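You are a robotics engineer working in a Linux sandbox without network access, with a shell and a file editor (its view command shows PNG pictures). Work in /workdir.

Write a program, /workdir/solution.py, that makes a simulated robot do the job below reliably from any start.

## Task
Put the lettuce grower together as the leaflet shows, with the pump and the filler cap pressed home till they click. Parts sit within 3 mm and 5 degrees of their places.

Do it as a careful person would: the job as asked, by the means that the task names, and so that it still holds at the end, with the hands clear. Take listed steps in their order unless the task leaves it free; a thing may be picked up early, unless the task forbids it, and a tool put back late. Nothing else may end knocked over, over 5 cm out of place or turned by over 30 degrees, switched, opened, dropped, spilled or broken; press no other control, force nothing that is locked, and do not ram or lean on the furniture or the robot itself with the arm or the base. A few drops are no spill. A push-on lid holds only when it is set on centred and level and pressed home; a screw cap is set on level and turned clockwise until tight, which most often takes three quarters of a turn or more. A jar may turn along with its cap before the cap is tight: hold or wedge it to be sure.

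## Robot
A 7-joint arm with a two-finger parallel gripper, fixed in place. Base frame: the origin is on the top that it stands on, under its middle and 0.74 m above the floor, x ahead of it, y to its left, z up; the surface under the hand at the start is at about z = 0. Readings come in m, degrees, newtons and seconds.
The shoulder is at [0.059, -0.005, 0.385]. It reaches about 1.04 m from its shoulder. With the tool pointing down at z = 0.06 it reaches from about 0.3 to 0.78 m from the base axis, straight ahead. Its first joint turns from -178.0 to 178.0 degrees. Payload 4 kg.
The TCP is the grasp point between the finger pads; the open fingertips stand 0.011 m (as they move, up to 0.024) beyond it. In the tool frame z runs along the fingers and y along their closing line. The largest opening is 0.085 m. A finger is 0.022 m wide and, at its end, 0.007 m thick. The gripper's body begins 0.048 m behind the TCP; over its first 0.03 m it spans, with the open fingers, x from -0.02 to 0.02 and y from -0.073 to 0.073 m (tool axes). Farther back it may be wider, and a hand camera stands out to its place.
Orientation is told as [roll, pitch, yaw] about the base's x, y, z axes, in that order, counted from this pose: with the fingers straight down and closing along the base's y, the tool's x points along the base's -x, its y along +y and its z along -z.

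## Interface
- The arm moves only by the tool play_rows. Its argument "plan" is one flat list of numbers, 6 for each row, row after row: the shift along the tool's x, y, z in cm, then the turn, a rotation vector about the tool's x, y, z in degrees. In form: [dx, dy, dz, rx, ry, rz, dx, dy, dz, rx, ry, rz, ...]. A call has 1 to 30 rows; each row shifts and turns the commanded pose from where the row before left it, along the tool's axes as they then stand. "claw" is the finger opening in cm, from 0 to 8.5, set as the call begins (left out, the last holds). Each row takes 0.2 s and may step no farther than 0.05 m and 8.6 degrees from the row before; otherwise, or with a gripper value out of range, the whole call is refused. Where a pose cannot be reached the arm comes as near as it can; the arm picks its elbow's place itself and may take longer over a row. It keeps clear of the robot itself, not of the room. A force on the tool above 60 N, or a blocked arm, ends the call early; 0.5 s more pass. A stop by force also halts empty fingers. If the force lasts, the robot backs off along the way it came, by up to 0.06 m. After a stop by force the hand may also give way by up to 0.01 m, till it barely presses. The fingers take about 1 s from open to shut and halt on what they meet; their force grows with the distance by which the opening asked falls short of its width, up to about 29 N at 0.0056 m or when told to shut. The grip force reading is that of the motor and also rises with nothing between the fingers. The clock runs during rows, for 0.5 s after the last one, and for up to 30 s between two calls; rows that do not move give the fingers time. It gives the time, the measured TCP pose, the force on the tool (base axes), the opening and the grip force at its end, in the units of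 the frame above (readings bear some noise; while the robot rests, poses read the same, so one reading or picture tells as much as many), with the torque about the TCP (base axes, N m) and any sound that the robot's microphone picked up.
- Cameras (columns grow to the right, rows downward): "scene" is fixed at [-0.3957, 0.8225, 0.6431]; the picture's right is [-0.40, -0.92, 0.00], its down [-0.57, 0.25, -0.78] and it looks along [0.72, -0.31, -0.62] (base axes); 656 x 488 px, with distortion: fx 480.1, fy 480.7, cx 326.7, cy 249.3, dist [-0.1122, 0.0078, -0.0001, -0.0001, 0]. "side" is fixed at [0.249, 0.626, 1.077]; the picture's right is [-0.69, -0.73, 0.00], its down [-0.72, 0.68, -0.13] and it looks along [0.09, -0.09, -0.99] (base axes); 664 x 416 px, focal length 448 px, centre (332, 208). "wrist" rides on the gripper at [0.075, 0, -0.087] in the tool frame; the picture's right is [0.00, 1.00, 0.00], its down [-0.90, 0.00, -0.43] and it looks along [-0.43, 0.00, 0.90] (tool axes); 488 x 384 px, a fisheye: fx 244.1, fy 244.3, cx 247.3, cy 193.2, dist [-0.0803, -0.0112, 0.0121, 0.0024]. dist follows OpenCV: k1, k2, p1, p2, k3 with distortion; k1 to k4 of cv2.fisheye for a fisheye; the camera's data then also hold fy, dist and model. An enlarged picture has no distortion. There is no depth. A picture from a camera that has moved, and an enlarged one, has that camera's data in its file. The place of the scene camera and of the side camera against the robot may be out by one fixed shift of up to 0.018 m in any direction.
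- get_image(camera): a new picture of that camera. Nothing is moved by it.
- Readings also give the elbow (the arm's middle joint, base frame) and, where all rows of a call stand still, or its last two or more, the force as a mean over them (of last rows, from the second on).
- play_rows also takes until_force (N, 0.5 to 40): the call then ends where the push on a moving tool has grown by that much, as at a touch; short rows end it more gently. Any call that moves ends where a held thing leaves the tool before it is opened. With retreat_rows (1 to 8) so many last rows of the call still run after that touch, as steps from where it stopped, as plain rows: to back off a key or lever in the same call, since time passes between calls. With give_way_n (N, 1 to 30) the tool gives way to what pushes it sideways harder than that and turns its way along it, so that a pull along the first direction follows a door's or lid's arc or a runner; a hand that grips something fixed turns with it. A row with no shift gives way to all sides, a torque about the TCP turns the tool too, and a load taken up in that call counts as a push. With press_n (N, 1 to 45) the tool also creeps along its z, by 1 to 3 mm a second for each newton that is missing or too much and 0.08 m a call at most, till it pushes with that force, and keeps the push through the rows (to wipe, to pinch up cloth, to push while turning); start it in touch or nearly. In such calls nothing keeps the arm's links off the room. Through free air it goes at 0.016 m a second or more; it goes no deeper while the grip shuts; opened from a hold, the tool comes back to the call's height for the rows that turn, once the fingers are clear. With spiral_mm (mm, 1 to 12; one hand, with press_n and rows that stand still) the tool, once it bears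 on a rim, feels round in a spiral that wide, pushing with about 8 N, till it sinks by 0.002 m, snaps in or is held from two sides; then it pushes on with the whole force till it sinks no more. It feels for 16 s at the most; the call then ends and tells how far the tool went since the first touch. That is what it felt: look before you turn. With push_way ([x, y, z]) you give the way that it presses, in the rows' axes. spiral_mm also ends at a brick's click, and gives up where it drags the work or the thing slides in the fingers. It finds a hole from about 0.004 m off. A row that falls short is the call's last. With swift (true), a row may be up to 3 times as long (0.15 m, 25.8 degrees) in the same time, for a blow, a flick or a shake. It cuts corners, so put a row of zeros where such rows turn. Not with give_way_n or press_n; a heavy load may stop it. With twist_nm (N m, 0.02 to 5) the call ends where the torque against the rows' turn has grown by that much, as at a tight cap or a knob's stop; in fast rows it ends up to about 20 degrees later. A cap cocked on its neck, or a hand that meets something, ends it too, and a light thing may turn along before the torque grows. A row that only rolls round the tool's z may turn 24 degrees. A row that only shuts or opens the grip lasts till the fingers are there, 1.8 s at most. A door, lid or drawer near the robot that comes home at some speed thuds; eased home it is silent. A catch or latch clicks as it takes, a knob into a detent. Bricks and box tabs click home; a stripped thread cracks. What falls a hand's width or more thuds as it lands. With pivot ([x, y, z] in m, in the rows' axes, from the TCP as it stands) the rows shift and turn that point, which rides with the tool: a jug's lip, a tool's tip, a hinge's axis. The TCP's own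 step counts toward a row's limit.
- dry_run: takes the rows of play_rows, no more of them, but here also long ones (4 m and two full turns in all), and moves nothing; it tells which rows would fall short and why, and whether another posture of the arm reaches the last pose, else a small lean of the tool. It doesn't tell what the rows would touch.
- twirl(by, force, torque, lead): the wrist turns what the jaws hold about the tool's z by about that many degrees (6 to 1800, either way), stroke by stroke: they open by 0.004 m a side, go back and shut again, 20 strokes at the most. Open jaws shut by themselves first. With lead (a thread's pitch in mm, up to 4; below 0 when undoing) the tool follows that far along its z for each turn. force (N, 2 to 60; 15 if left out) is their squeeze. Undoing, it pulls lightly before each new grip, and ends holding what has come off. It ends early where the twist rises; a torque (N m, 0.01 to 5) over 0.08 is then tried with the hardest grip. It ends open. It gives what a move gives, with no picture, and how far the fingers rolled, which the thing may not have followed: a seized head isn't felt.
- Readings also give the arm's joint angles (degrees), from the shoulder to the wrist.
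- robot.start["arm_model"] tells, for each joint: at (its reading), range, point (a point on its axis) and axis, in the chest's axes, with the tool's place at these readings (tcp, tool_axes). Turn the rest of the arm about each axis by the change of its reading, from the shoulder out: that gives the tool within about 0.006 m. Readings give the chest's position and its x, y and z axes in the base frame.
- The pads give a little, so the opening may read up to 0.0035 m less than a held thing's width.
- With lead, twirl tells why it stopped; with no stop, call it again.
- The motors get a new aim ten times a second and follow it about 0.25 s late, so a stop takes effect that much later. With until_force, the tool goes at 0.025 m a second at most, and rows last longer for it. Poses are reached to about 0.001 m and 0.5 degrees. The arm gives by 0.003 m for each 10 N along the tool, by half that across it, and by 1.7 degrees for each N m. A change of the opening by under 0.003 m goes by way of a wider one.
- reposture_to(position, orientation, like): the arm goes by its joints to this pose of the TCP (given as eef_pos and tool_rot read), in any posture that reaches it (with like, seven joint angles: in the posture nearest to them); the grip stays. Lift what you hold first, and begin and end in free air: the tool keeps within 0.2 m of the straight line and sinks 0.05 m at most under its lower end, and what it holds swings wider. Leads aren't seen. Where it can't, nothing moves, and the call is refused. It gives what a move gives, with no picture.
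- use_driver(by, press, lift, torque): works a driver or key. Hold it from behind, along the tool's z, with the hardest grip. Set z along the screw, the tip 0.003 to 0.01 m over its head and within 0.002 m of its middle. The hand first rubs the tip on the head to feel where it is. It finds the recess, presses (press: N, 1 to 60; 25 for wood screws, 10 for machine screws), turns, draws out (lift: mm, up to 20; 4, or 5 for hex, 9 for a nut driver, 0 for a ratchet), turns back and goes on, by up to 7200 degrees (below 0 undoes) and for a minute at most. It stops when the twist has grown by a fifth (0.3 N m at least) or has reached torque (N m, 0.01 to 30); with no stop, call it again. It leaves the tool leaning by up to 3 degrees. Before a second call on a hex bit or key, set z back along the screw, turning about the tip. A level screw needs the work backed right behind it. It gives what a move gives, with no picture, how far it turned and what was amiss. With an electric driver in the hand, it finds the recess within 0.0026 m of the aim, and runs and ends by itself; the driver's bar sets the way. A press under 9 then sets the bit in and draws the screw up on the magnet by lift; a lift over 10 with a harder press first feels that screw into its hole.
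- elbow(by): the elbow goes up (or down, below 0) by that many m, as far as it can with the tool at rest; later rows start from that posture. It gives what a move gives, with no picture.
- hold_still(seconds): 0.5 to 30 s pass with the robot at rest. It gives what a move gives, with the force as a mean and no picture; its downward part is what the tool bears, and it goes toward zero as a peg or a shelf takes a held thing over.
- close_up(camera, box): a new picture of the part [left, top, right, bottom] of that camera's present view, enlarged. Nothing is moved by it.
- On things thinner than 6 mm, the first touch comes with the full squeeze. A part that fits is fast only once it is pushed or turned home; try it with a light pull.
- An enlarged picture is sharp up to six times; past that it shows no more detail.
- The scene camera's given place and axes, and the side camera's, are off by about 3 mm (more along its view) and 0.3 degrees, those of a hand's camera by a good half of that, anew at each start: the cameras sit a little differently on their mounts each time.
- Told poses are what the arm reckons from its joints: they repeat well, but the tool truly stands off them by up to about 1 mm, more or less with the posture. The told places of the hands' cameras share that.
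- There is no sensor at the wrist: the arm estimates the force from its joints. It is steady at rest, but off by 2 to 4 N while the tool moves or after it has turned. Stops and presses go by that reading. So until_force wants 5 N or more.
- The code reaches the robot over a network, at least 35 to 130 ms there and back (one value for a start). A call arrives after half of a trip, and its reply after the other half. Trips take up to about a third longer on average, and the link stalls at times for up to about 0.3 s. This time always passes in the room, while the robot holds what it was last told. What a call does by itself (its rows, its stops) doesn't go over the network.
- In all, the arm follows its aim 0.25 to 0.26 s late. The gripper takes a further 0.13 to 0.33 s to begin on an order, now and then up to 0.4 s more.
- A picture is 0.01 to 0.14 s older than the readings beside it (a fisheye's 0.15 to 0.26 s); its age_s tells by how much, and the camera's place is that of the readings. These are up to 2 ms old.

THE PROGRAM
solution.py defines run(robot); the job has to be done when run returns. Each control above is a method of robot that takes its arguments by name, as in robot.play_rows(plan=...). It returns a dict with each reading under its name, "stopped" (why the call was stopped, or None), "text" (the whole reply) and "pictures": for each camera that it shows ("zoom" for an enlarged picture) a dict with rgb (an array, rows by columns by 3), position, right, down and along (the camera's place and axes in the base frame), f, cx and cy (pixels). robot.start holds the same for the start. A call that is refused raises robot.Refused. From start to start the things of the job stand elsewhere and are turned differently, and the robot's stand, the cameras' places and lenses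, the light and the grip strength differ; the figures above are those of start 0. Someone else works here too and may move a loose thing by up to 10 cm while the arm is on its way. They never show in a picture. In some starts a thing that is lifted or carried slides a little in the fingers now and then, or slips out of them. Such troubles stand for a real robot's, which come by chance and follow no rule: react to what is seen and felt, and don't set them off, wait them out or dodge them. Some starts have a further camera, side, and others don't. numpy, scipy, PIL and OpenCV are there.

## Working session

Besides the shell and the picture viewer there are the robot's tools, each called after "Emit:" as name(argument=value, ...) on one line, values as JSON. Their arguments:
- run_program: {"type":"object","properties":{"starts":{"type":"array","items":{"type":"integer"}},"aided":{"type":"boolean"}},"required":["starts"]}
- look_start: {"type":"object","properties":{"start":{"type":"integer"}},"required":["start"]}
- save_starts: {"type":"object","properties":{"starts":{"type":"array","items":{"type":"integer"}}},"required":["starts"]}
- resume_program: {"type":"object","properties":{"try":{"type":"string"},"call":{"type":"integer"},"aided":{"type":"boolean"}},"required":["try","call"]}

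Start 0 reads:
time_s: 0.0
eef_pos: [0.4173, 0.15, 0.3168]
tool_rot: [0.0, 0.0, 0.1]
contact_force: [0.0, 0.0, 0.0]
wrist_torque: [0.0, 0.0, 0.0]
width: 0.0851
finger_force: 0.0
joint angles: [-12.2, 23.2, -47.5, 103.5, 19.3, 61.8, 137.8]
elbow: [0.2159, -0.041, 0.7731]
chest position: [-0.0, 0.0, 0.3847]
chest axes: [[1.0, 0.0004, 0.0], [-0.0004, 1.0, 0.0], [0.0, 0.0, 1.0]]
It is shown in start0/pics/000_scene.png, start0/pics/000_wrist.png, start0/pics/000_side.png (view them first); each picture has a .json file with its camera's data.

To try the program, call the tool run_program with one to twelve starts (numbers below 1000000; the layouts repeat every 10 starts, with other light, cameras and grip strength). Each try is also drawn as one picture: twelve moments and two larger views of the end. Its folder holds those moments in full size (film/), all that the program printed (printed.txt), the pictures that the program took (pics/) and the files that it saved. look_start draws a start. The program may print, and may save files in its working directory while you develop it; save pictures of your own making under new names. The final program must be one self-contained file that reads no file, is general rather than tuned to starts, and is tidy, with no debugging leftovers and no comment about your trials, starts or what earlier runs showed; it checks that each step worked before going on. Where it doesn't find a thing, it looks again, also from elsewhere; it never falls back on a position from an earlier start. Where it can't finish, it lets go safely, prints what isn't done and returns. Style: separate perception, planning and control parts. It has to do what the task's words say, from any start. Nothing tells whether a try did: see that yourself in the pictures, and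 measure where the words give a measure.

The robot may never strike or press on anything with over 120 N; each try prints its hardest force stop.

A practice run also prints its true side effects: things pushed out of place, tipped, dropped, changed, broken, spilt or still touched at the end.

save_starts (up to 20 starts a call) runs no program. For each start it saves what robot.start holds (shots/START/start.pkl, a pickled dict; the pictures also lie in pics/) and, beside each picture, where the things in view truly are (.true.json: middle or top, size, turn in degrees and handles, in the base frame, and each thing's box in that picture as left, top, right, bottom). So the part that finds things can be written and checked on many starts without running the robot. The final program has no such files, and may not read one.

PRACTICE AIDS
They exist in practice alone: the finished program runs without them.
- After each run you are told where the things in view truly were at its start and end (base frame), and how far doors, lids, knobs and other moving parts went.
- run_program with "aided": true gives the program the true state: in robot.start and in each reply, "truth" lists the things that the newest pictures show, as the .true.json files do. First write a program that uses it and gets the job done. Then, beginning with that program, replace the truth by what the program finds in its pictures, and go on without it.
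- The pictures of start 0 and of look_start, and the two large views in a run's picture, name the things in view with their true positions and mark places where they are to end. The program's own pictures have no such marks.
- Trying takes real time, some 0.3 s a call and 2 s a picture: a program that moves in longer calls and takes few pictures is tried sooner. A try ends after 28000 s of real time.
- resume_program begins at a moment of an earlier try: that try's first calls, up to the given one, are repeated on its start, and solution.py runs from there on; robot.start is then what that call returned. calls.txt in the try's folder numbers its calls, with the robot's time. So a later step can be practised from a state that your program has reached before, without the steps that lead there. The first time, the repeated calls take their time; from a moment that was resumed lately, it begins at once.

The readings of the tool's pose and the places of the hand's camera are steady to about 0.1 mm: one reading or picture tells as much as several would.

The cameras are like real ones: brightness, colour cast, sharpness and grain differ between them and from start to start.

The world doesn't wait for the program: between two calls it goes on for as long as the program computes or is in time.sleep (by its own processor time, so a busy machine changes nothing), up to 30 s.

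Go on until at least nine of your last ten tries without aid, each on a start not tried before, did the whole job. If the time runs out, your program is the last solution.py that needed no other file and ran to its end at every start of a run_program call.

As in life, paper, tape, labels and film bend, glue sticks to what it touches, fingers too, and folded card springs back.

```bash
cd /workdir; ls -laR . | head -50; cat start0/pics/*.json; nproc; free -g
```

```text
.:
total 16
drwxr-xr-x  4 agent agent 4096 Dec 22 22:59 .
drwxr-xr-x 22 root  root  4096 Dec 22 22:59 ..
drwxr-xr-x  2 agent agent 4096 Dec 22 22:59 pics
drwxr-xr-x  3 agent agent 4096 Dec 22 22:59 start0

./pics:
total 8
drwxr-xr-x 2 agent agent 4096 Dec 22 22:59 .
drwxr-xr-x 4 agent agent 4096 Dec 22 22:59 ..

./start0:
total 12
drwxr-xr-x 3 agent agent 4096 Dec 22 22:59 .
drwxr-xr-x 4 agent agent 4096 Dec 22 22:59 ..
drwxr-xr-x 2 agent agent 4096 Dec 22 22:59 pics

./start0/pics:
total 1280
drwxr-xr-x 2 agent agent   4096 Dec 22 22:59 .
drwxr-xr-x 3 agent agent   4096 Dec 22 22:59 ..
-rw-r--r-- 1 agent agent    280 Jan  1  1970 000_scene.json
-rw-r--r-- 1 agent agent 464146 Jan  1  1970 000_scene.png
-rw-r--r-- 1 agent agent    194 Jan  1  1970 000_side.json
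-rw-r--r-- 1 agent agent 500286 Jan  1  1970 000_side.png
-rw-r--r-- 1 agent agent    271 Jan  1  1970 000_wrist.json
-rw-r--r-- 1 agent agent 317733 Jan  1  1970 000_wrist.png
{"position": [-0.3957, 0.8225, 0.6431], "right": [-0.3981, -0.9173, 0.0], "down": [-0.5707, 0.2477, -0.7829], "along": [0.7182, -0.3117, -0.6221], "f": 480.1, "cx": 326.7, "cy": 249.3, "fy": 480.7, "dist": [-0.1122, 0.0078, -0.0001, -0.0001, 0], "model": "radial", "age_s": 0.102}{"position": [0.249, 0.626, 1.077], "right": [-0.688, -0.7257, 0.0], "down": [-0.7199, 0.6824, -0.1266], "along": [0.0918, -0.0871, -0.992], "f": 448.5, "cx": 332.0, "cy": 208.0, "age_s": 0.108}{"position": [0.3428, 0.1497, 0.4041], "right": [-0.0007, 1.0, 0.0012], "down": [0.9034, 0.0001, 0.4288], "along": [0.4288, 0.0014, -0.9034], "f": 244.1, "cx": 247.3, "cy": 193.2, "fy": 244.3, "dist": [-0.0803, -0.0112, 0.0121, 0.0024], "model": "fisheye", "age_s": 0.22}2
               total        used        free      shared  buff/cache   available
Mem:               3           0           3           0           0           3
Swap:              0           0           0
```

View /workdir/start0/pics/000_scene.png

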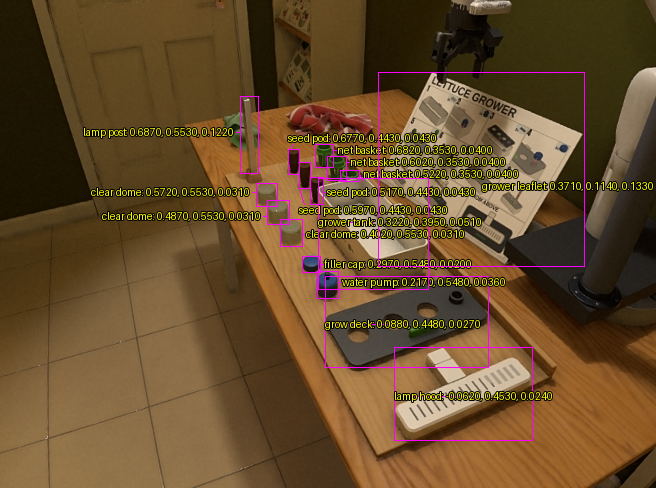

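View /workdir/start0/pics/000_wrist.png

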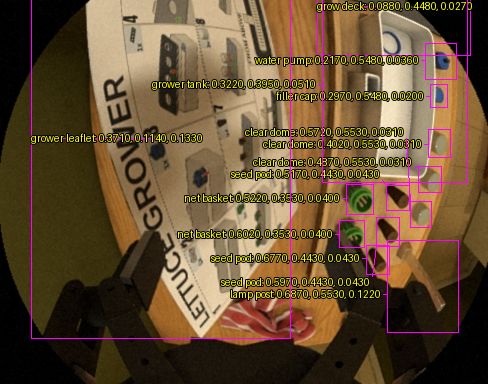

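View /workdir/start0/pics/000_side.png

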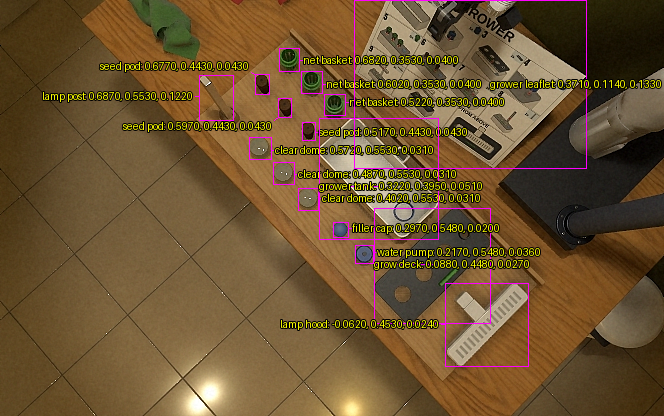

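Emit:
save_starts(starts=[0,1,2,3,4,5,6,7,8,9,10,11,12,13,14,15,16,17,18,19])

```text
shots/0: start.pkl, pics/000_scene.true.json, pics/000_wrist.true.json, pics/000_side.true.json
shots/1: start.pkl, pics/000_scene.true.json, pics/000_wrist.true.json, pics/000_side.true.json
shots/2: start.pkl, pics/000_scene.true.json, pics/000_wrist.true.json, pics/000_side.true.json
shots/3: start.pkl, pics/000_scene.true.json, pics/000_wrist.true.json, pics/000_side.true.json
shots/4: start.pkl, pics/000_scene.true.json, pics/000_wrist.true.json, pics/000_side.true.json
shots/5: start.pkl, pics/000_scene.true.json, pics/000_wrist.true.json, pics/000_side.true.json
shots/6: start.pkl, pics/000_scene.true.json, pics/000_wrist.true.json, pics/000_side.true.json
shots/7: start.pkl, pics/000_scene.true.json, pics/000_wrist.true.json, pics/000_side.true.json
shots/8: start.pkl, pics/000_scene.true.json, pics/000_wrist.true.json, pics/000_side.true.json
shots/9: start.pkl, pics/000_scene.true.json, pics/000_wrist.true.json, pics/000_side.true.json
shots/10: start.pkl, pics/000_scene.true.json, pics/000_wrist.true.json, pics/000_side.true.json
shots/11: start.pkl, pics/000_scene.true.json, pics/000_wrist.true.json, pics/000_side.true.json
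shots/12: start.pkl, pics/000_scene.true.json, pics/000_wrist.true.json, pics/000_side.true.json
shots/13: start.pkl, pics/000_scene.true.json, pics/000_wrist.true.json, pics/000_side.true.json
shots/14: start.pkl, pics/000_scene.true.json, pics/000_wrist.true.json, pics/000_side.true.json
shots/15: start.pkl, pics/000_scene.true.json, pics/000_wrist.true.json, pics/000_side.true.json
shots/16: start.pkl, pics/000_scene.true.json, pics/000_wrist.true.json, pics/000_side.true.json
shots/17: start.pkl, pics/000_scene.true.json, pics/000_wrist.true.json, pics/000_side.true.json
shots/18: start.pkl, pics/000_scene.true.json, pics/000_wrist.true.json, pics/000_side.true.json
shots/19: start.pkl, pics/000_scene.true.json, pics/000_wrist.true.json, pics/000_side.true.json
```

```bash
cd /workdir; ls shots/0 shots/0/pics; cat shots/0/pics/000_scene.true.json; echo; python3 -c "
import pickle
s=pickle.load(open('shots/0/start.pkl','rb'))
for k,v in s.items():
    if k=='pictures':
        for c,p in v.items(): print(c,{a:(b if a!='rgb' else b.shape) for a,b in p.items()})
    else: print(k,v)
"; python3 -V; pip list 2>/dev/null
```

```text
shots/0:
pics
start.pkl

shots/0/pics:
000_scene.json
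000_scene.png
000_scene.true.json
000_side.json
000_side.png
000_side.true.json
000_wrist.json
000_wrist.png
000_wrist.true.json
{"time_s": 0.0, "things": [{"name": "grow deck", "centre": [0.088, 0.448, 0.027], "size": [0.28, 0.124, 0.03], "yaw": -90.0, "tilt": 0, "foot_top_z": [0.012, 0.042], "box": [325, 276, 488, 367]}, {"name": "net basket", "centre": [0.522, 0.353, 0.04], "size": [0.048, 0.048, 0.055], "yaw": -180.0, "tilt": 0, "foot_top_z": [0.012, 0.067], "box": [340, 170, 359, 181]}, {"name": "seed pod", "centre": [0.517, 0.443, 0.043], "size": [0.03, 0.03, 0.062], "yaw": -180.0, "tilt": 0, "foot_top_z": [0.012, 0.074], "box": [310, 177, 323, 204]}, {"name": "clear dome", "centre": [0.402, 0.553, 0.031], "size": [0.048, 0.048, 0.038], "yaw": -180.0, "tilt": 0, "foot_top_z": [0.012, 0.05], "box": [280, 219, 302, 246]}, {"name": "net basket", "centre": [0.602, 0.353, 0.04], "size": [0.048, 0.048, 0.055], "yaw": -180.0, "tilt": 0, "foot_top_z": [0.012, 0.067], "box": [327, 156, 346, 180]}, {"name": "seed pod", "centre": [0.597, 0.443, 0.043], "size": [0.03, 0.03, 0.062], "yaw": -180.0, "tilt": 0, "foot_top_z": [0.012, 0.074], "box": [299, 162, 310, 188]}, {"name": "clear dome", "centre": [0.487, 0.553, 0.031], "size": [0.048, 0.048, 0.038], "yaw": -180.0, "tilt": 0, "foot_top_z": [0.012, 0.05], "box": [267, 200, 289, 224]}, {"name": "net basket", "centre": [0.682, 0.353, 0.04], "size": [0.048, 0.048, 0.055], "yaw": -180.0, "tilt": 0, "foot_top_z": [0.012, 0.067], "box": [315, 144, 333, 167]}, {"name": "seed pod", "centre": [0.677, 0.443, 0.043], "size": [0.03, 0.03, 0.062], "yaw": -180.0, "tilt": 0, "foot_top_z": [0.012, 0.074], "box": [288, 149, 299, 174]}, {"name": "clear dome", "centre": [0.572, 0.553, 0.031], "size": [0.048, 0.048, 0.038], "yaw": -180.0, "tilt":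 0, "foot_top_z": [0.012, 0.05], "box": [256, 183, 277, 206]}, {"name": "lamp post", "centre": [0.687, 0.553, 0.122], "size": [0.024, 0.016, 0.22], "yaw": -180.0, "tilt": 0, "foot_top_z": [0.012, 0.232], "box": [240, 96, 258, 173]}, {"name": "lamp hood", "centre": [-0.062, 0.453, 0.024], "size": [0.23, 0.113, 0.024], "yaw": -90.0, "tilt": 0, "foot_top_z": [0.012, 0.036], "box": [394, 347, 532, 440]}, {"name": "water pump", "centre": [0.217, 0.548, 0.036], "size": [0.04, 0.04, 0.048], "yaw": -180.0, "tilt": 0, "foot_top_z": [0.012, 0.06], "box": [317, 271, 338, 298]}, {"name": "filler cap", "centre": [0.297, 0.548, 0.02], "size": [0.035, 0.035, 0.016], "yaw": -180.0, "tilt": 0, "foot_top_z": [0.012, 0.028], "box": [302, 256, 320, 272]}, {"name": "grower leaflet", "centre": [0.371, 0.114, 0.133], "size": [0.42, 0.193, 0.265], "yaw": -169.0, "tilt": 0, "foot_top_z": [0.0, 0.265], "box": [378, 72, 584, 266]}, {"name": "grower tank", "centre": [0.322, 0.395, 0.051], "size": [0.28, 0.15, 0.078], "yaw": -180.0, "tilt": 0, "foot_top_z": [0.012, 0.09], "box": [318, 178, 428, 289]}]}
stopped None
text time_s: 0.0
eef_pos: [0.4173, 0.15, 0.3168]
tool_rot: [0.0, 0.0, 0.1]
contact_force: [0.0, 0.0, 0.0]
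wrist_torque: [0.0, 0.0, 0.0]
width: 0.0851
finger_force: 0.0
joint angles: [-12.2, 23.2, -47.5, 103.5, 19.3, 61.8, 137.8]
elbow: [0.2159, -0.041, 0.7731]
chest position: [-0.0, 0.0, 0.3847]
chest axes: [[1.0, 0.0004, 0.0], [-0.0004, 1.0, 0.0], [0.0, 0.0, 1.0]]
time_s 0.0
eef_pos [0.4173, 0.15, 0.3168]
tool_rot [0.0, 0.0, 0.1]
contact_force [0.0, 0.0, 0.0]
wrist_torque [0.0, 0.0, 0.0]
width 0.0851
finger_force 0.0
joint angles [-12.2, 23.2, -47.5, 103.5, 19.3, 61.8, 137.8]
elbow [0.2159, -0.041, 0.7731]
chest position [-0.0, 0.0, 0.3847]
chest axes [[1.0, 0.0004, 0.0], [-0.0004, 1.0, 0.0], [0.0, 0.0, 1.0]]
scene {'position': array([-0.3957,  0.8225,  0.6431]), 'right': array([-0.3981, -0.9173,  0.    ]), 'down': array([-0.5707,  0.2477, -0.7829]), 'along': array([ 0.7182, -0.3117, -0.6221]), 'f': 480.1, 'cx': 326.7, 'cy': 249.3, 'fy': 480.7, 'dist': array([-1.122e-01,  7.800e-03, -1.000e-04, -1.000e-04,  0.000e+00]), 'model': 'radial', 'age_s': 0.102, 'rgb': (488, 656, 3)}
wrist {'position': array([0.3428, 0.1497, 0.4041]), 'right': array([-7.0e-04,  1.0e+00,  1.2e-03]), 'down': array([9.034e-01, 1.000e-04, 4.288e-01]), 'along': array([ 0.4288,  0.0014, -0.9034]), 'f': 244.1, 'cx': 247.3, 'cy': 193.2, 'fy': 244.3, 'dist': array([-0.0803, -0.0112,  0.0121,  0.0024]), 'model': 'fisheye', 'age_s': 0.22, 'rgb': (384, 488, 3)}
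side {'position': array([0.249, 0.626, 1.077]), 'right': array([-0.688 , -0.7257,  0.    ]), 'down': array([-0.7199,  0.6824, -0.1266]), 'along': array([ 0.0918, -0.0871, -0.992 ]), 'f': 448.5, 'cx': 332.0, 'cy': 208.0, 'age_s': 0.108, 'rgb': (416, 664, 3)}
arm_model {'at': [-12.22, 23.22, -47.5, 103.51, 19.27, 61.78, 137.76], 'range': [[-175.0, 175.0], [-126.0, 126.0], [-175.0, 175.0], [2.0, 145.0], [-175.0, 175.0], [-117.0, 117.0], [-175.0, 175.0]], 'point': [[0.06, 0.0, -0.1283], [0.0589, -0.0053, 0.0], [0.1386, -0.029, 0.1934], [0.2163, -0.0415, 0.3886], [0.3489, 0.0871, 0.2917], [0.4178, 0.15, 0.2415], [0.4175, 0.1501, 0.0741]], 'axis': [[0.0, 0.0, 1.0], [0.2116, 0.9774, 0.0], [-0.3854, 0.0834, -0.919], [-0.5193, 0.8036, 0.2907], [-0.6517, -0.5924, 0.4737], [-0.6727, 0.74, 0.0], [0.0006, 0.0005, 1.0]], 'slides': [False, False, False, False, False, False, False], 'tcp': [0.4175, 0.15, -0.068], 'tool_axes': [[-1.0, -0.0005, 0.0006], [-0.0005, 1.0, -0.0005], [-0.0006, -0.0005, -1.0]]}
Python 3.13.15
```

```bash
cd /workdir; python3 -c "
import cv2,numpy as np,scipy
print(cv2.__version__,np.__version__,scipy.__version__)
for cam in ['scene','side','wrist']:
  ims=[]
  for i in range(10):
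    im=cv2.imread(f'shots/{i}/pics/000_{cam}.png')
    print(i,cam,None if im is None else im.shape)
    im=cv2.resize(im,(656,488))
    ims.append(im)
  ims+= [np.zeros_like(ims[0])]*2
  cv2.imwrite(f'm_{cam}.png',np.vstack([np.hstack(ims[r*3:r*3+3]) for r in range(4)]))
"
python3 -c "
import json,pickle
for i in range(20):
    s=pickle.load(open(f'shots/{i}/start.pkl','rb'))
    print(i,s['eef_pos'],s['tool_rot'],list(s['pictures']),s['pictures']['scene']['position'],s['chest position'])
    T={}
    for c in s['pictures']:
      for t in json.load(open(f'shots/{i}/pics/000_{c}.true.json'))['things']: T[(t['name'],tuple(t['centre']))]=t
    if i<12:
      for k,t in sorted(T.items()): print('    ',t['name'],t['centre'],t['size'],t['yaw'])
"
```

```text
4.12.0 2.3.5 1.16.1
0 scene (488, 656, 3)
1 scene (488, 656, 3)
2 scene (488, 656, 3)
3 scene (488, 656, 3)
4 scene (488, 656, 3)
5 scene (488, 656, 3)
6 scene (488, 656, 3)
7 scene (488, 656, 3)
8 scene (488, 656, 3)
9 scene (488, 656, 3)
0 side (416, 664, 3)
1 side (416, 664, 3)
2 side (416, 664, 3)
3 side (416, 664, 3)
4 side (416, 664, 3)
5 side (416, 664, 3)
6 side (416, 664, 3)
7 side (416, 664, 3)
8 side (416, 664, 3)
9 side (416, 664, 3)
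0 wrist (384, 488, 3)
1 wrist (384, 488, 3)
2 wrist (384, 488, 3)
3 wrist (384, 488, 3)
4 wrist (384, 488, 3)
5 wrist (384, 488, 3)
6 wrist (384, 488, 3)
7 wrist (384, 488, 3)
8 wrist (384, 488, 3)
9 wrist (384, 488, 3)
0 [0.4173, 0.15, 0.3168] [0.0, 0.0, 0.1] ['scene', 'wrist', 'side'] [-0.3957  0.8225  0.6431] [-0.0, 0.0, 0.3847]
     clear dome [0.402, 0.553, 0.031] [0.048, 0.048, 0.038] -180.0
     clear dome [0.487, 0.553, 0.031] [0.048, 0.048, 0.038] -180.0
     clear dome [0.572, 0.553, 0.031] [0.048, 0.048, 0.038] -180.0
     filler cap [0.297, 0.548, 0.02] [0.035, 0.035, 0.016] -180.0
     grow deck [0.088, 0.448, 0.027] [0.28, 0.124, 0.03] -90.0
     grower leaflet [0.371, 0.114, 0.133] [0.42, 0.193, 0.265] -169.0
     grower tank [0.322, 0.395, 0.051] [0.28, 0.15, 0.078] -180.0
     lamp hood [-0.062, 0.453, 0.024] [0.23, 0.113, 0.024] -90.0
     lamp post [0.687, 0.553, 0.122] [0.024, 0.016, 0.22] -180.0
     net basket [0.522, 0.353, 0.04] [0.048, 0.048, 0.055] -180.0
     net basket [0.602, 0.353, 0.04] [0.048, 0.048, 0.055] -180.0
     net basket [0.682, 0.353, 0.04] [0.048, 0.048, 0.055] -180.0
     seed pod [0.517, 0.443, 0.043] [0.03, 0.03, 0.062] -180.0
     seed pod [0.597, 0.443, 0.043] [0.03, 0.03, 0.062] -180.0
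     seed pod [0.677, 0.443, 0.043] [0.03, 0.03, 0.062] -180.0
     water pump [0.217, 0.548, 0.036] [0.04, 0.04, 0.048] -180.0
1 [0.3175, 0.3862, 0.264] [0.0, 0.0, 0.0] ['scene', 'wrist', 'side'] [1.1007 0.2736 0.6733] [0.0, 0.0001, 0.3849]
     clear dome [0.452, 0.403, 0.031] [0.048, 0.048, 0.038] -180.0
     clear dome [0.537, 0.403, 0.031] [0.048, 0.048, 0.038] -180.0
     clear dome [0.622, 0.403, 0.031] [0.048, 0.048, 0.038] -180.0
     filler cap [0.347, 0.398, 0.02] [0.035, 0.035, 0.016] -180.0
     grow deck [0.138, 0.298, 0.027] [0.28, 0.124, 0.03] -90.0
     grower board [0.362, 0.303, 0.019] [0.86, 0.33, 0.038] -180.0
     grower tank [0.372, 0.245, 0.051] [0.28, 0.15, 0.078] -180.0
     lamp hood [-0.012, 0.303, 0.024] [0.23, 0.113, 0.024] -90.0
     lamp post [0.737, 0.403, 0.122] [0.024, 0.016, 0.22] -180.0
     net basket [0.572, 0.203, 0.04] [0.048, 0.048, 0.055] -180.0
     net basket [0.652, 0.203, 0.04] [0.048, 0.048, 0.055] -180.0
     net basket [0.732, 0.203, 0.04] [0.048, 0.048, 0.055] -180.0
     seed pod [0.567, 0.293, 0.043] [0.03, 0.03, 0.062] -180.0
     seed pod [0.647, 0.293, 0.043] [0.03, 0.03, 0.062] -180.0
     seed pod [0.727, 0.293, 0.043] [0.03, 0.03, 0.062] -180.0
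     water pump [0.267, 0.398, 0.036] [0.04, 0.04, 0.048] -180.0
2 [0.401, 0.3031, 0.315] [0.0, 0.0, 0.1] ['scene', 'wrist', 'side'] [-0.4359  1.194   0.9159] [-0.0, 0.0, 0.3847]
     clear dome [0.402, 0.553, 0.031] [0.048, 0.048, 0.038] -180.0
     clear dome [0.487, 0.553, 0.031] [0.048, 0.048, 0.038] -180.0
     clear dome [0.572, 0.553, 0.031] [0.048, 0.048, 0.038] -180.0
     filler cap [0.297, 0.548, 0.02] [0.035, 0.035, 0.016] -180.0
     grow deck [0.088, 0.448, 0.027] [0.28, 0.124, 0.03] -90.0
     grower leaflet [0.386, 0.108, 0.133] [0.42, 0.193, 0.265] 167.0
     grower tank [0.322, 0.395, 0.051] [0.28, 0.15, 0.078] -180.0
     lamp hood [-0.062, 0.453, 0.024] [0.23, 0.113, 0.024] -90.0
     lamp post [0.687, 0.553, 0.122] [0.024, 0.016, 0.22] -180.0
     net basket [0.522, 0.353, 0.04] [0.048, 0.048, 0.055] -180.0
     net basket [0.602, 0.353, 0.04] [0.048, 0.048, 0.055] -180.0
     net basket [0.682, 0.353, 0.04] [0.048, 0.048, 0.055] -180.0
     seed pod [0.517, 0.443, 0.043] [0.03, 0.03, 0.062] -180.0
     seed pod [0.597, 0.443, 0.043] [0.03, 0.03, 0.062] -180.0
     seed pod [0.677, 0.443, 0.043] [0.03, 0.03, 0.062] -180.0
     water pump [0.217, 0.548, 0.036] [0.04, 0.04, 0.048] -180.0
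3 [0.4669, 0.2781, 0.3309] [0.0, 0.0, 0.0] ['scene', 'wrist', 'side'] [-0.1639  1.1375  1.0203] [-0.0001, 0.0001, 0.3847]
     clear dome [0.452, 0.403, 0.031] [0.048, 0.048, 0.038] -180.0
     clear dome [0.537, 0.403, 0.031] [0.048, 0.048, 0.038] -180.0
     clear dome [0.622, 0.403, 0.031] [0.048, 0.048, 0.038] -180.0
     filler cap [0.347, 0.398, 0.02] [0.035, 0.035, 0.016] -180.0
     grow deck [0.138, 0.298, 0.027] [0.28, 0.124, 0.03] -90.0
     grower board [0.362, 0.303, 0.019] [0.86, 0.33, 0.038] -180.0
     grower tank [0.372, 0.245, 0.051] [0.28, 0.15, 0.078] -180.0
     lamp hood [-0.011, 0.303, 0.024] [0.23, 0.113, 0.024] -90.0
     lamp post [0.737, 0.403, 0.122] [0.024, 0.016, 0.22] -180.0
     net basket [0.572, 0.203, 0.04] [0.048, 0.048, 0.055] -180.0
     net basket [0.652, 0.203, 0.04] [0.048, 0.048, 0.055] -180.0
     net basket [0.732, 0.203, 0.04] [0.048, 0.048, 0.055] -180.0
     seed pod [0.567, 0.293, 0.043] [0.03, 0.03, 0.062] -180.0
     seed pod [0.647, 0.293, 0.043] [0.03, 0.03, 0.062] -180.0
     seed pod [0.727, 0.293, 0.043] [0.03, 0.03, 0.062] -180.0
     water pump [0.267, 0.398, 0.036] [0.04, 0.04, 0.048] -180.0
4 [0.4484, 0.1025, 0.3727] [0.0, -0.1, 0.0] ['scene', 'wrist', 'side'] [-0.4345  0.5383  1.1538] [0.0002, 0.0, 0.3848]
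     clear dome [0.452, 0.403, 0.031] [0.048, 0.048, 0.038] -180.0
     clear dome [0.537, 0.403, 0.031] [0.048, 0.048, 0.038] -180.0
     clear dome [0.622, 0.403, 0.031] [0.048, 0.048, 0.038] -180.0
     filler cap [0.347, 0.398, 0.02] [0.035, 0.035, 0.016] -180.0
     grow deck [0.138, 0.298, 0.027] [0.28, 0.124, 0.03] -90.0
     grower leaflet [0.444, -0.053, 0.133] [0.42, 0.193, 0.265] -174.0
     grower tank [0.372, 0.245, 0.051] [0.28, 0.15, 0.078] -180.0
     lamp hood [-0.012, 0.303, 0.024] [0.23, 0.113, 0.024] -90.0
     lamp post [0.737, 0.403, 0.122] [0.024, 0.016, 0.22] -180.0
     net basket [0.572, 0.203, 0.04] [0.048, 0.048, 0.055] -180.0
     net basket [0.652, 0.203, 0.04] [0.048, 0.048, 0.055] -180.0
     net basket [0.732, 0.203, 0.04] [0.048, 0.048, 0.055] -180.0
     seed pod [0.567, 0.293, 0.043] [0.03, 0.03, 0.062] -180.0
     seed pod [0.647, 0.293, 0.043] [0.03, 0.03, 0.062] -180.0
     seed pod [0.727, 0.293, 0.043] [0.03, 0.03, 0.062] -180.0
     water pump [0.267, 0.398, 0.036] [0.04, 0.04, 0.048] -180.0
5 [0.4362, 0.2536, 0.2682] [-0.1, 0.0, 0.0] ['scene', 'wrist', 'side'] [0.9004 0.7255 0.7909] [-0.0, 0.0, 0.3849]
     clear dome [0.452, 0.403, 0.031] [0.048, 0.048, 0.038] -180.0
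     clear dome [0.537, 0.403, 0.031] [0.048, 0.048, 0.038] -180.0
     clear dome [0.622, 0.403, 0.031] [0.048, 0.048, 0.038] -180.0
     filler cap [0.347, 0.398, 0.02] [0.035, 0.035, 0.016] -180.0
     grow deck [0.138, 0.298, 0.027] [0.28, 0.124, 0.03] -90.0
     grower board [0.362, 0.303, 0.019] [0.86, 0.33, 0.038] -180.0
     grower tank [0.372, 0.245, 0.051] [0.28, 0.15, 0.078] -180.0
     lamp hood [-0.012, 0.303, 0.024] [0.23, 0.113, 0.024] -90.0
     lamp post [0.737, 0.403, 0.122] [0.024, 0.016, 0.22] -180.0
     net basket [0.572, 0.203, 0.04] [0.048, 0.048, 0.055] -180.0
     net basket [0.652, 0.203, 0.04] [0.048, 0.048, 0.055] -180.0
     net basket [0.732, 0.203, 0.04] [0.048, 0.048, 0.055] -180.0
     seed pod [0.567, 0.293, 0.043] [0.03, 0.03, 0.062] -180.0
     seed pod [0.647, 0.293, 0.043] [0.03, 0.03, 0.062] -180.0
     seed pod [0.727, 0.293, 0.043] [0.03, 0.03, 0.062] -180.0
     water pump [0.267, 0.398, 0.036] [0.04, 0.04, 0.048] -180.0
6 [0.0995, 0.4485, 0.3458] [0.0, 0.0, 0.0] ['scene', 'wrist', 'side'] [1.0708 0.9609 0.9974] [-0.0, -0.0001, 0.3849]
     clear dome [0.452, 0.403, 0.031] [0.048, 0.048, 0.038] -180.0
     clear dome [0.537, 0.403, 0.031] [0.048, 0.048, 0.038] -180.0
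     clear dome [0.622, 0.403, 0.031] [0.048, 0.048, 0.038] -180.0
     filler cap [0.347, 0.398, 0.02] [0.035, 0.035, 0.016] -180.0
     grow deck [0.138, 0.298, 0.027] [0.28, 0.124, 0.03] -90.0
     lamp hood [-0.012, 0.303, 0.024] [0.23, 0.113, 0.024] -90.0
     lamp post [0.737, 0.403, 0.122] [0.024, 0.016, 0.22] -180.0
     net basket [0.572, 0.203, 0.04] [0.048, 0.048, 0.055] -180.0
     net basket [0.652, 0.203, 0.04] [0.048, 0.048, 0.055] -180.0
     net basket [0.732, 0.203, 0.04] [0.048, 0.048, 0.055] -180.0
     seed pod [0.567, 0.293, 0.043] [0.03, 0.03, 0.062] -180.0
     seed pod [0.647, 0.293, 0.043] [0.03, 0.03, 0.062] -180.0
     seed pod [0.727, 0.293, 0.043] [0.03, 0.03, 0.062] -180.0
     water pump [0.267, 0.398, 0.036] [0.04, 0.04, 0.048] -180.0
7 [0.3312, 0.3831, 0.3014] [0.0, 0.0, 0.0] ['scene', 'wrist', 'side'] [-0.2156  0.8165  0.7048] [-0.0001, 0.0, 0.3849]
     clear dome [0.452, 0.403, 0.031] [0.048, 0.048, 0.038] -180.0
     clear dome [0.537, 0.403, 0.031] [0.048, 0.048, 0.038] -180.0
     clear dome [0.622, 0.403, 0.031] [0.048, 0.048, 0.038] -180.0
     filler cap [0.347, 0.398, 0.02] [0.035, 0.035, 0.016] -180.0
     grow deck [0.138, 0.298, 0.027] [0.28, 0.124, 0.03] -90.0
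     grower board [0.362, 0.303, 0.019] [0.86, 0.33, 0.038] -180.0
     grower tank [0.372, 0.245, 0.051] [0.28, 0.15, 0.078] -180.0
     lamp hood [-0.011, 0.303, 0.024] [0.23, 0.113, 0.024] -90.0
     lamp post [0.737, 0.403, 0.122] [0.024, 0.016, 0.22] -180.0
     net basket [0.572, 0.203, 0.04] [0.048, 0.048, 0.055] -180.0
     net basket [0.652, 0.203, 0.04] [0.048, 0.048, 0.055] -180.0
     net basket [0.732, 0.203, 0.04] [0.048, 0.048, 0.055] -180.0
     seed pod [0.567, 0.293, 0.043] [0.03, 0.03, 0.062] -180.0
     seed pod [0.647, 0.293, 0.043] [0.03, 0.03, 0.062] -180.0
     seed pod [0.727, 0.293, 0.043] [0.03, 0.03, 0.062] -180.0
     water pump [0.267, 0.398, 0.036] [0.04, 0.04, 0.048] -180.0
8 [0.3143, 0.4433, 0.296] [0.0, 0.0, 0.0] ['scene', 'wrist', 'side'] [0.9657 0.8909 1.1339] [0.0, -0.0, 0.3847]
     clear dome [0.452, 0.403, 0.031] [0.048, 0.048, 0.038] -180.0
     clear dome [0.537, 0.403, 0.031] [0.048, 0.048, 0.038] -180.0
     clear dome [0.622, 0.403, 0.031] [0.048, 0.048, 0.038] -180.0
     filler cap [0.347, 0.398, 0.02] [0.035, 0.035, 0.016] -180.0
     grow deck [0.138, 0.298, 0.027] [0.28, 0.124, 0.03] -90.0
     grower board [0.362, 0.303, 0.019] [0.86, 0.33, 0.038] -180.0
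     grower tank [0.372, 0.245, 0.051] [0.28, 0.15, 0.078] -180.0
     lamp hood [-0.011, 0.303, 0.024] [0.23, 0.113, 0.024] -90.0
     lamp post [0.737, 0.403, 0.122] [0.024, 0.016, 0.22] -180.0
     net basket [0.572, 0.203, 0.04] [0.048, 0.048, 0.055] -180.0
     net basket [0.652, 0.203, 0.04] [0.048, 0.048, 0.055] -180.0
     net basket [0.732, 0.203, 0.04] [0.048, 0.048, 0.055] -180.0
     seed pod [0.567, 0.293, 0.043] [0.03, 0.03, 0.062] -180.0
     seed pod [0.647, 0.293, 0.043] [0.03, 0.03, 0.062] -180.0
     seed pod [0.727, 0.293, 0.043] [0.03, 0.03, 0.062] -180.0
     water pump [0.267, 0.398, 0.036] [0.04, 0.04, 0.048] -180.0
9 [0.3267, 0.433, 0.323] [0.1, 0.0, 0.1] ['scene', 'wrist', 'side'] [-0.16    1.0172  0.7647] [0.0001, 0.0, 0.3848]
     clear dome [0.402, 0.553, 0.031] [0.048, 0.048, 0.038] -180.0
     clear dome [0.487, 0.553, 0.031] [0.048, 0.048, 0.038] -180.0
     clear dome [0.572, 0.553, 0.031] [0.048, 0.048, 0.038] -180.0
     filler cap [0.297, 0.548, 0.02] [0.035, 0.035, 0.016] -180.0
     grow deck [0.088, 0.448, 0.027] [0.28, 0.124, 0.03] -90.0
     grower board [0.312, 0.453, 0.019] [0.86, 0.33, 0.038] -180.0
     grower tank [0.322, 0.395, 0.051] [0.28, 0.15, 0.078] -180.0
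     lamp hood [-0.062, 0.453, 0.024] [0.23, 0.113, 0.024] -90.0
     lamp post [0.687, 0.553, 0.122] [0.024, 0.016, 0.22] -180.0
     net basket [0.522, 0.353, 0.04] [0.048, 0.048, 0.055] -180.0
     net basket [0.602, 0.353, 0.04] [0.048, 0.048, 0.055] -180.0
     net basket [0.682, 0.353, 0.04] [0.048, 0.048, 0.055] -180.0
     seed pod [0.517, 0.443, 0.043] [0.03, 0.03, 0.062] -180.0
     seed pod [0.597, 0.443, 0.043] [0.03, 0.03, 0.062] -180.0
     seed pod [0.677, 0.443, 0.043] [0.03, 0.03, 0.062] -180.0
     water pump [0.217, 0.548, 0.036] [0.04, 0.04, 0.048] -180.0
10 [0.3563, 0.2699, 0.3324] [0.0, 0.0, 0.0] ['scene', 'wrist', 'side'] [0.8479 0.7839 0.8418] [0.0, 0.0002, 0.3845]
     clear dome [0.402, 0.553, 0.031] [0.048, 0.048, 0.038] -180.0
     clear dome [0.487, 0.553, 0.031] [0.048, 0.048, 0.038] -180.0
     clear dome [0.572, 0.553, 0.031] [0.048, 0.048, 0.038] -180.0
     filler cap [0.297, 0.548, 0.02] [0.035, 0.035, 0.016] -180.0
     grow deck [0.088, 0.448, 0.027] [0.28, 0.124, 0.03] -90.0
     grower leaflet [0.371, 0.114, 0.133] [0.42, 0.193, 0.265] -169.0
     grower tank [0.322, 0.395, 0.051] [0.28, 0.15, 0.078] -180.0
     lamp hood [-0.062, 0.453, 0.024] [0.23, 0.113, 0.024] -90.0
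     lamp post [0.687, 0.553, 0.122] [0.024, 0.016, 0.22] -180.0
     net basket [0.522, 0.353, 0.04] [0.048, 0.048, 0.055] -180.0
     net basket [0.602, 0.353, 0.04] [0.048, 0.048, 0.055] -180.0
     net basket [0.682, 0.353, 0.04] [0.048, 0.048, 0.055] -180.0
     seed pod [0.517, 0.443, 0.043] [0.03, 0.03, 0.062] -180.0
     seed pod [0.597, 0.443, 0.043] [0.03, 0.03, 0.062] -180.0
     seed pod [0.677, 0.443, 0.043] [0.03, 0.03, 0.062] -180.0
     water pump [0.217, 0.548, 0.036] [0.04, 0.04, 0.048] -180.0
11 [0.513, 0.2991, 0.294] [0.0, 0.0, 0.2] ['scene', 'wrist', 'side'] [-0.0489  1.007   0.6461] [-0.0002, -0.0001, 0.3848]
     clear dome [0.452, 0.403, 0.031] [0.048, 0.048, 0.038] -180.0
     clear dome [0.537, 0.403, 0.031] [0.048, 0.048, 0.038] -180.0
     clear dome [0.622, 0.403, 0.031] [0.048, 0.048, 0.038] -180.0
     filler cap [0.347, 0.398, 0.02] [0.035, 0.035, 0.016] -180.0
     grow deck [0.138, 0.298, 0.027] [0.28, 0.124, 0.03] -90.0
     grower board [0.362, 0.303, 0.019] [0.86, 0.33, 0.038] -180.0
     grower tank [0.372, 0.245, 0.051] [0.28, 0.15, 0.078] -180.0
     lamp hood [-0.012, 0.303, 0.024] [0.23, 0.113, 0.024] -90.0
     lamp post [0.737, 0.403, 0.122] [0.024, 0.016, 0.22] -180.0
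     net basket [0.572, 0.203, 0.04] [0.048, 0.048, 0.055] -180.0
     net basket [0.652, 0.203, 0.04] [0.048, 0.048, 0.055] -180.0
     net basket [0.732, 0.203, 0.04] [0.048, 0.048, 0.055] -180.0
     seed pod [0.567, 0.293, 0.043] [0.03, 0.03, 0.062] -180.0
     seed pod [0.647, 0.293, 0.043] [0.03, 0.03, 0.062] -180.0
     seed pod [0.727, 0.293, 0.043] [0.03, 0.03, 0.062] -180.0
     water pump [0.267, 0.398, 0.036] [0.04, 0.04, 0.048] -180.0
12 [0.5139, 0.1765, 0.3202] [0.0, 0.0, 0.0] ['scene', 'wrist', 'side'] [1.0019 0.7027 0.7003] [0.0001, 0.0002, 0.3847]
13 [0.5396, 0.0662, 0.2923] [0.1, -0.1, 0.0] ['scene', 'wrist', 'side'] [-0.1234  0.7649  0.8468] [0.0001, -0.0001, 0.3848]
14 [0.5722, -0.0351, 0.2699] [0.0, 0.0, 0.0] ['scene', 'wrist', 'side'] [0.9974 0.5487 0.7556] [0.0001, 0.0, 0.3848]
15 [0.2751, 0.4682, 0.2977] [0.0, 0.0, 0.0] ['scene', 'wrist', 'side'] [0.9389 0.6384 0.8033] [-0.0001, 0.0, 0.3848]
16 [0.4298, 0.2765, 0.3734] [0.0, 0.0, 0.1] ['scene', 'wrist', 'side'] [-0.3695  0.6238  0.66  ] [0.0, 0.0001, 0.3848]
17 [0.4868, 0.1356, 0.3545] [0.0, 0.0, 0.1] ['scene', 'wrist', 'side'] [-0.3058  0.7515  0.6517] [-0.0001, -0.0001, 0.3848]
18 [0.4706, 0.2715, 0.367] [0.1, 0.0, 0.0] ['scene', 'wrist', 'side'] [0.9087 0.6778 0.8133] [0.0001, -0.0001, 0.3847]
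19 [0.0155, 0.4594, 0.2775] [0.0, 0.0, 0.1] ['scene', 'wrist', 'side'] [-0.1208  0.9752  0.829 ] [0.0, -0.0001, 0.3848]
```

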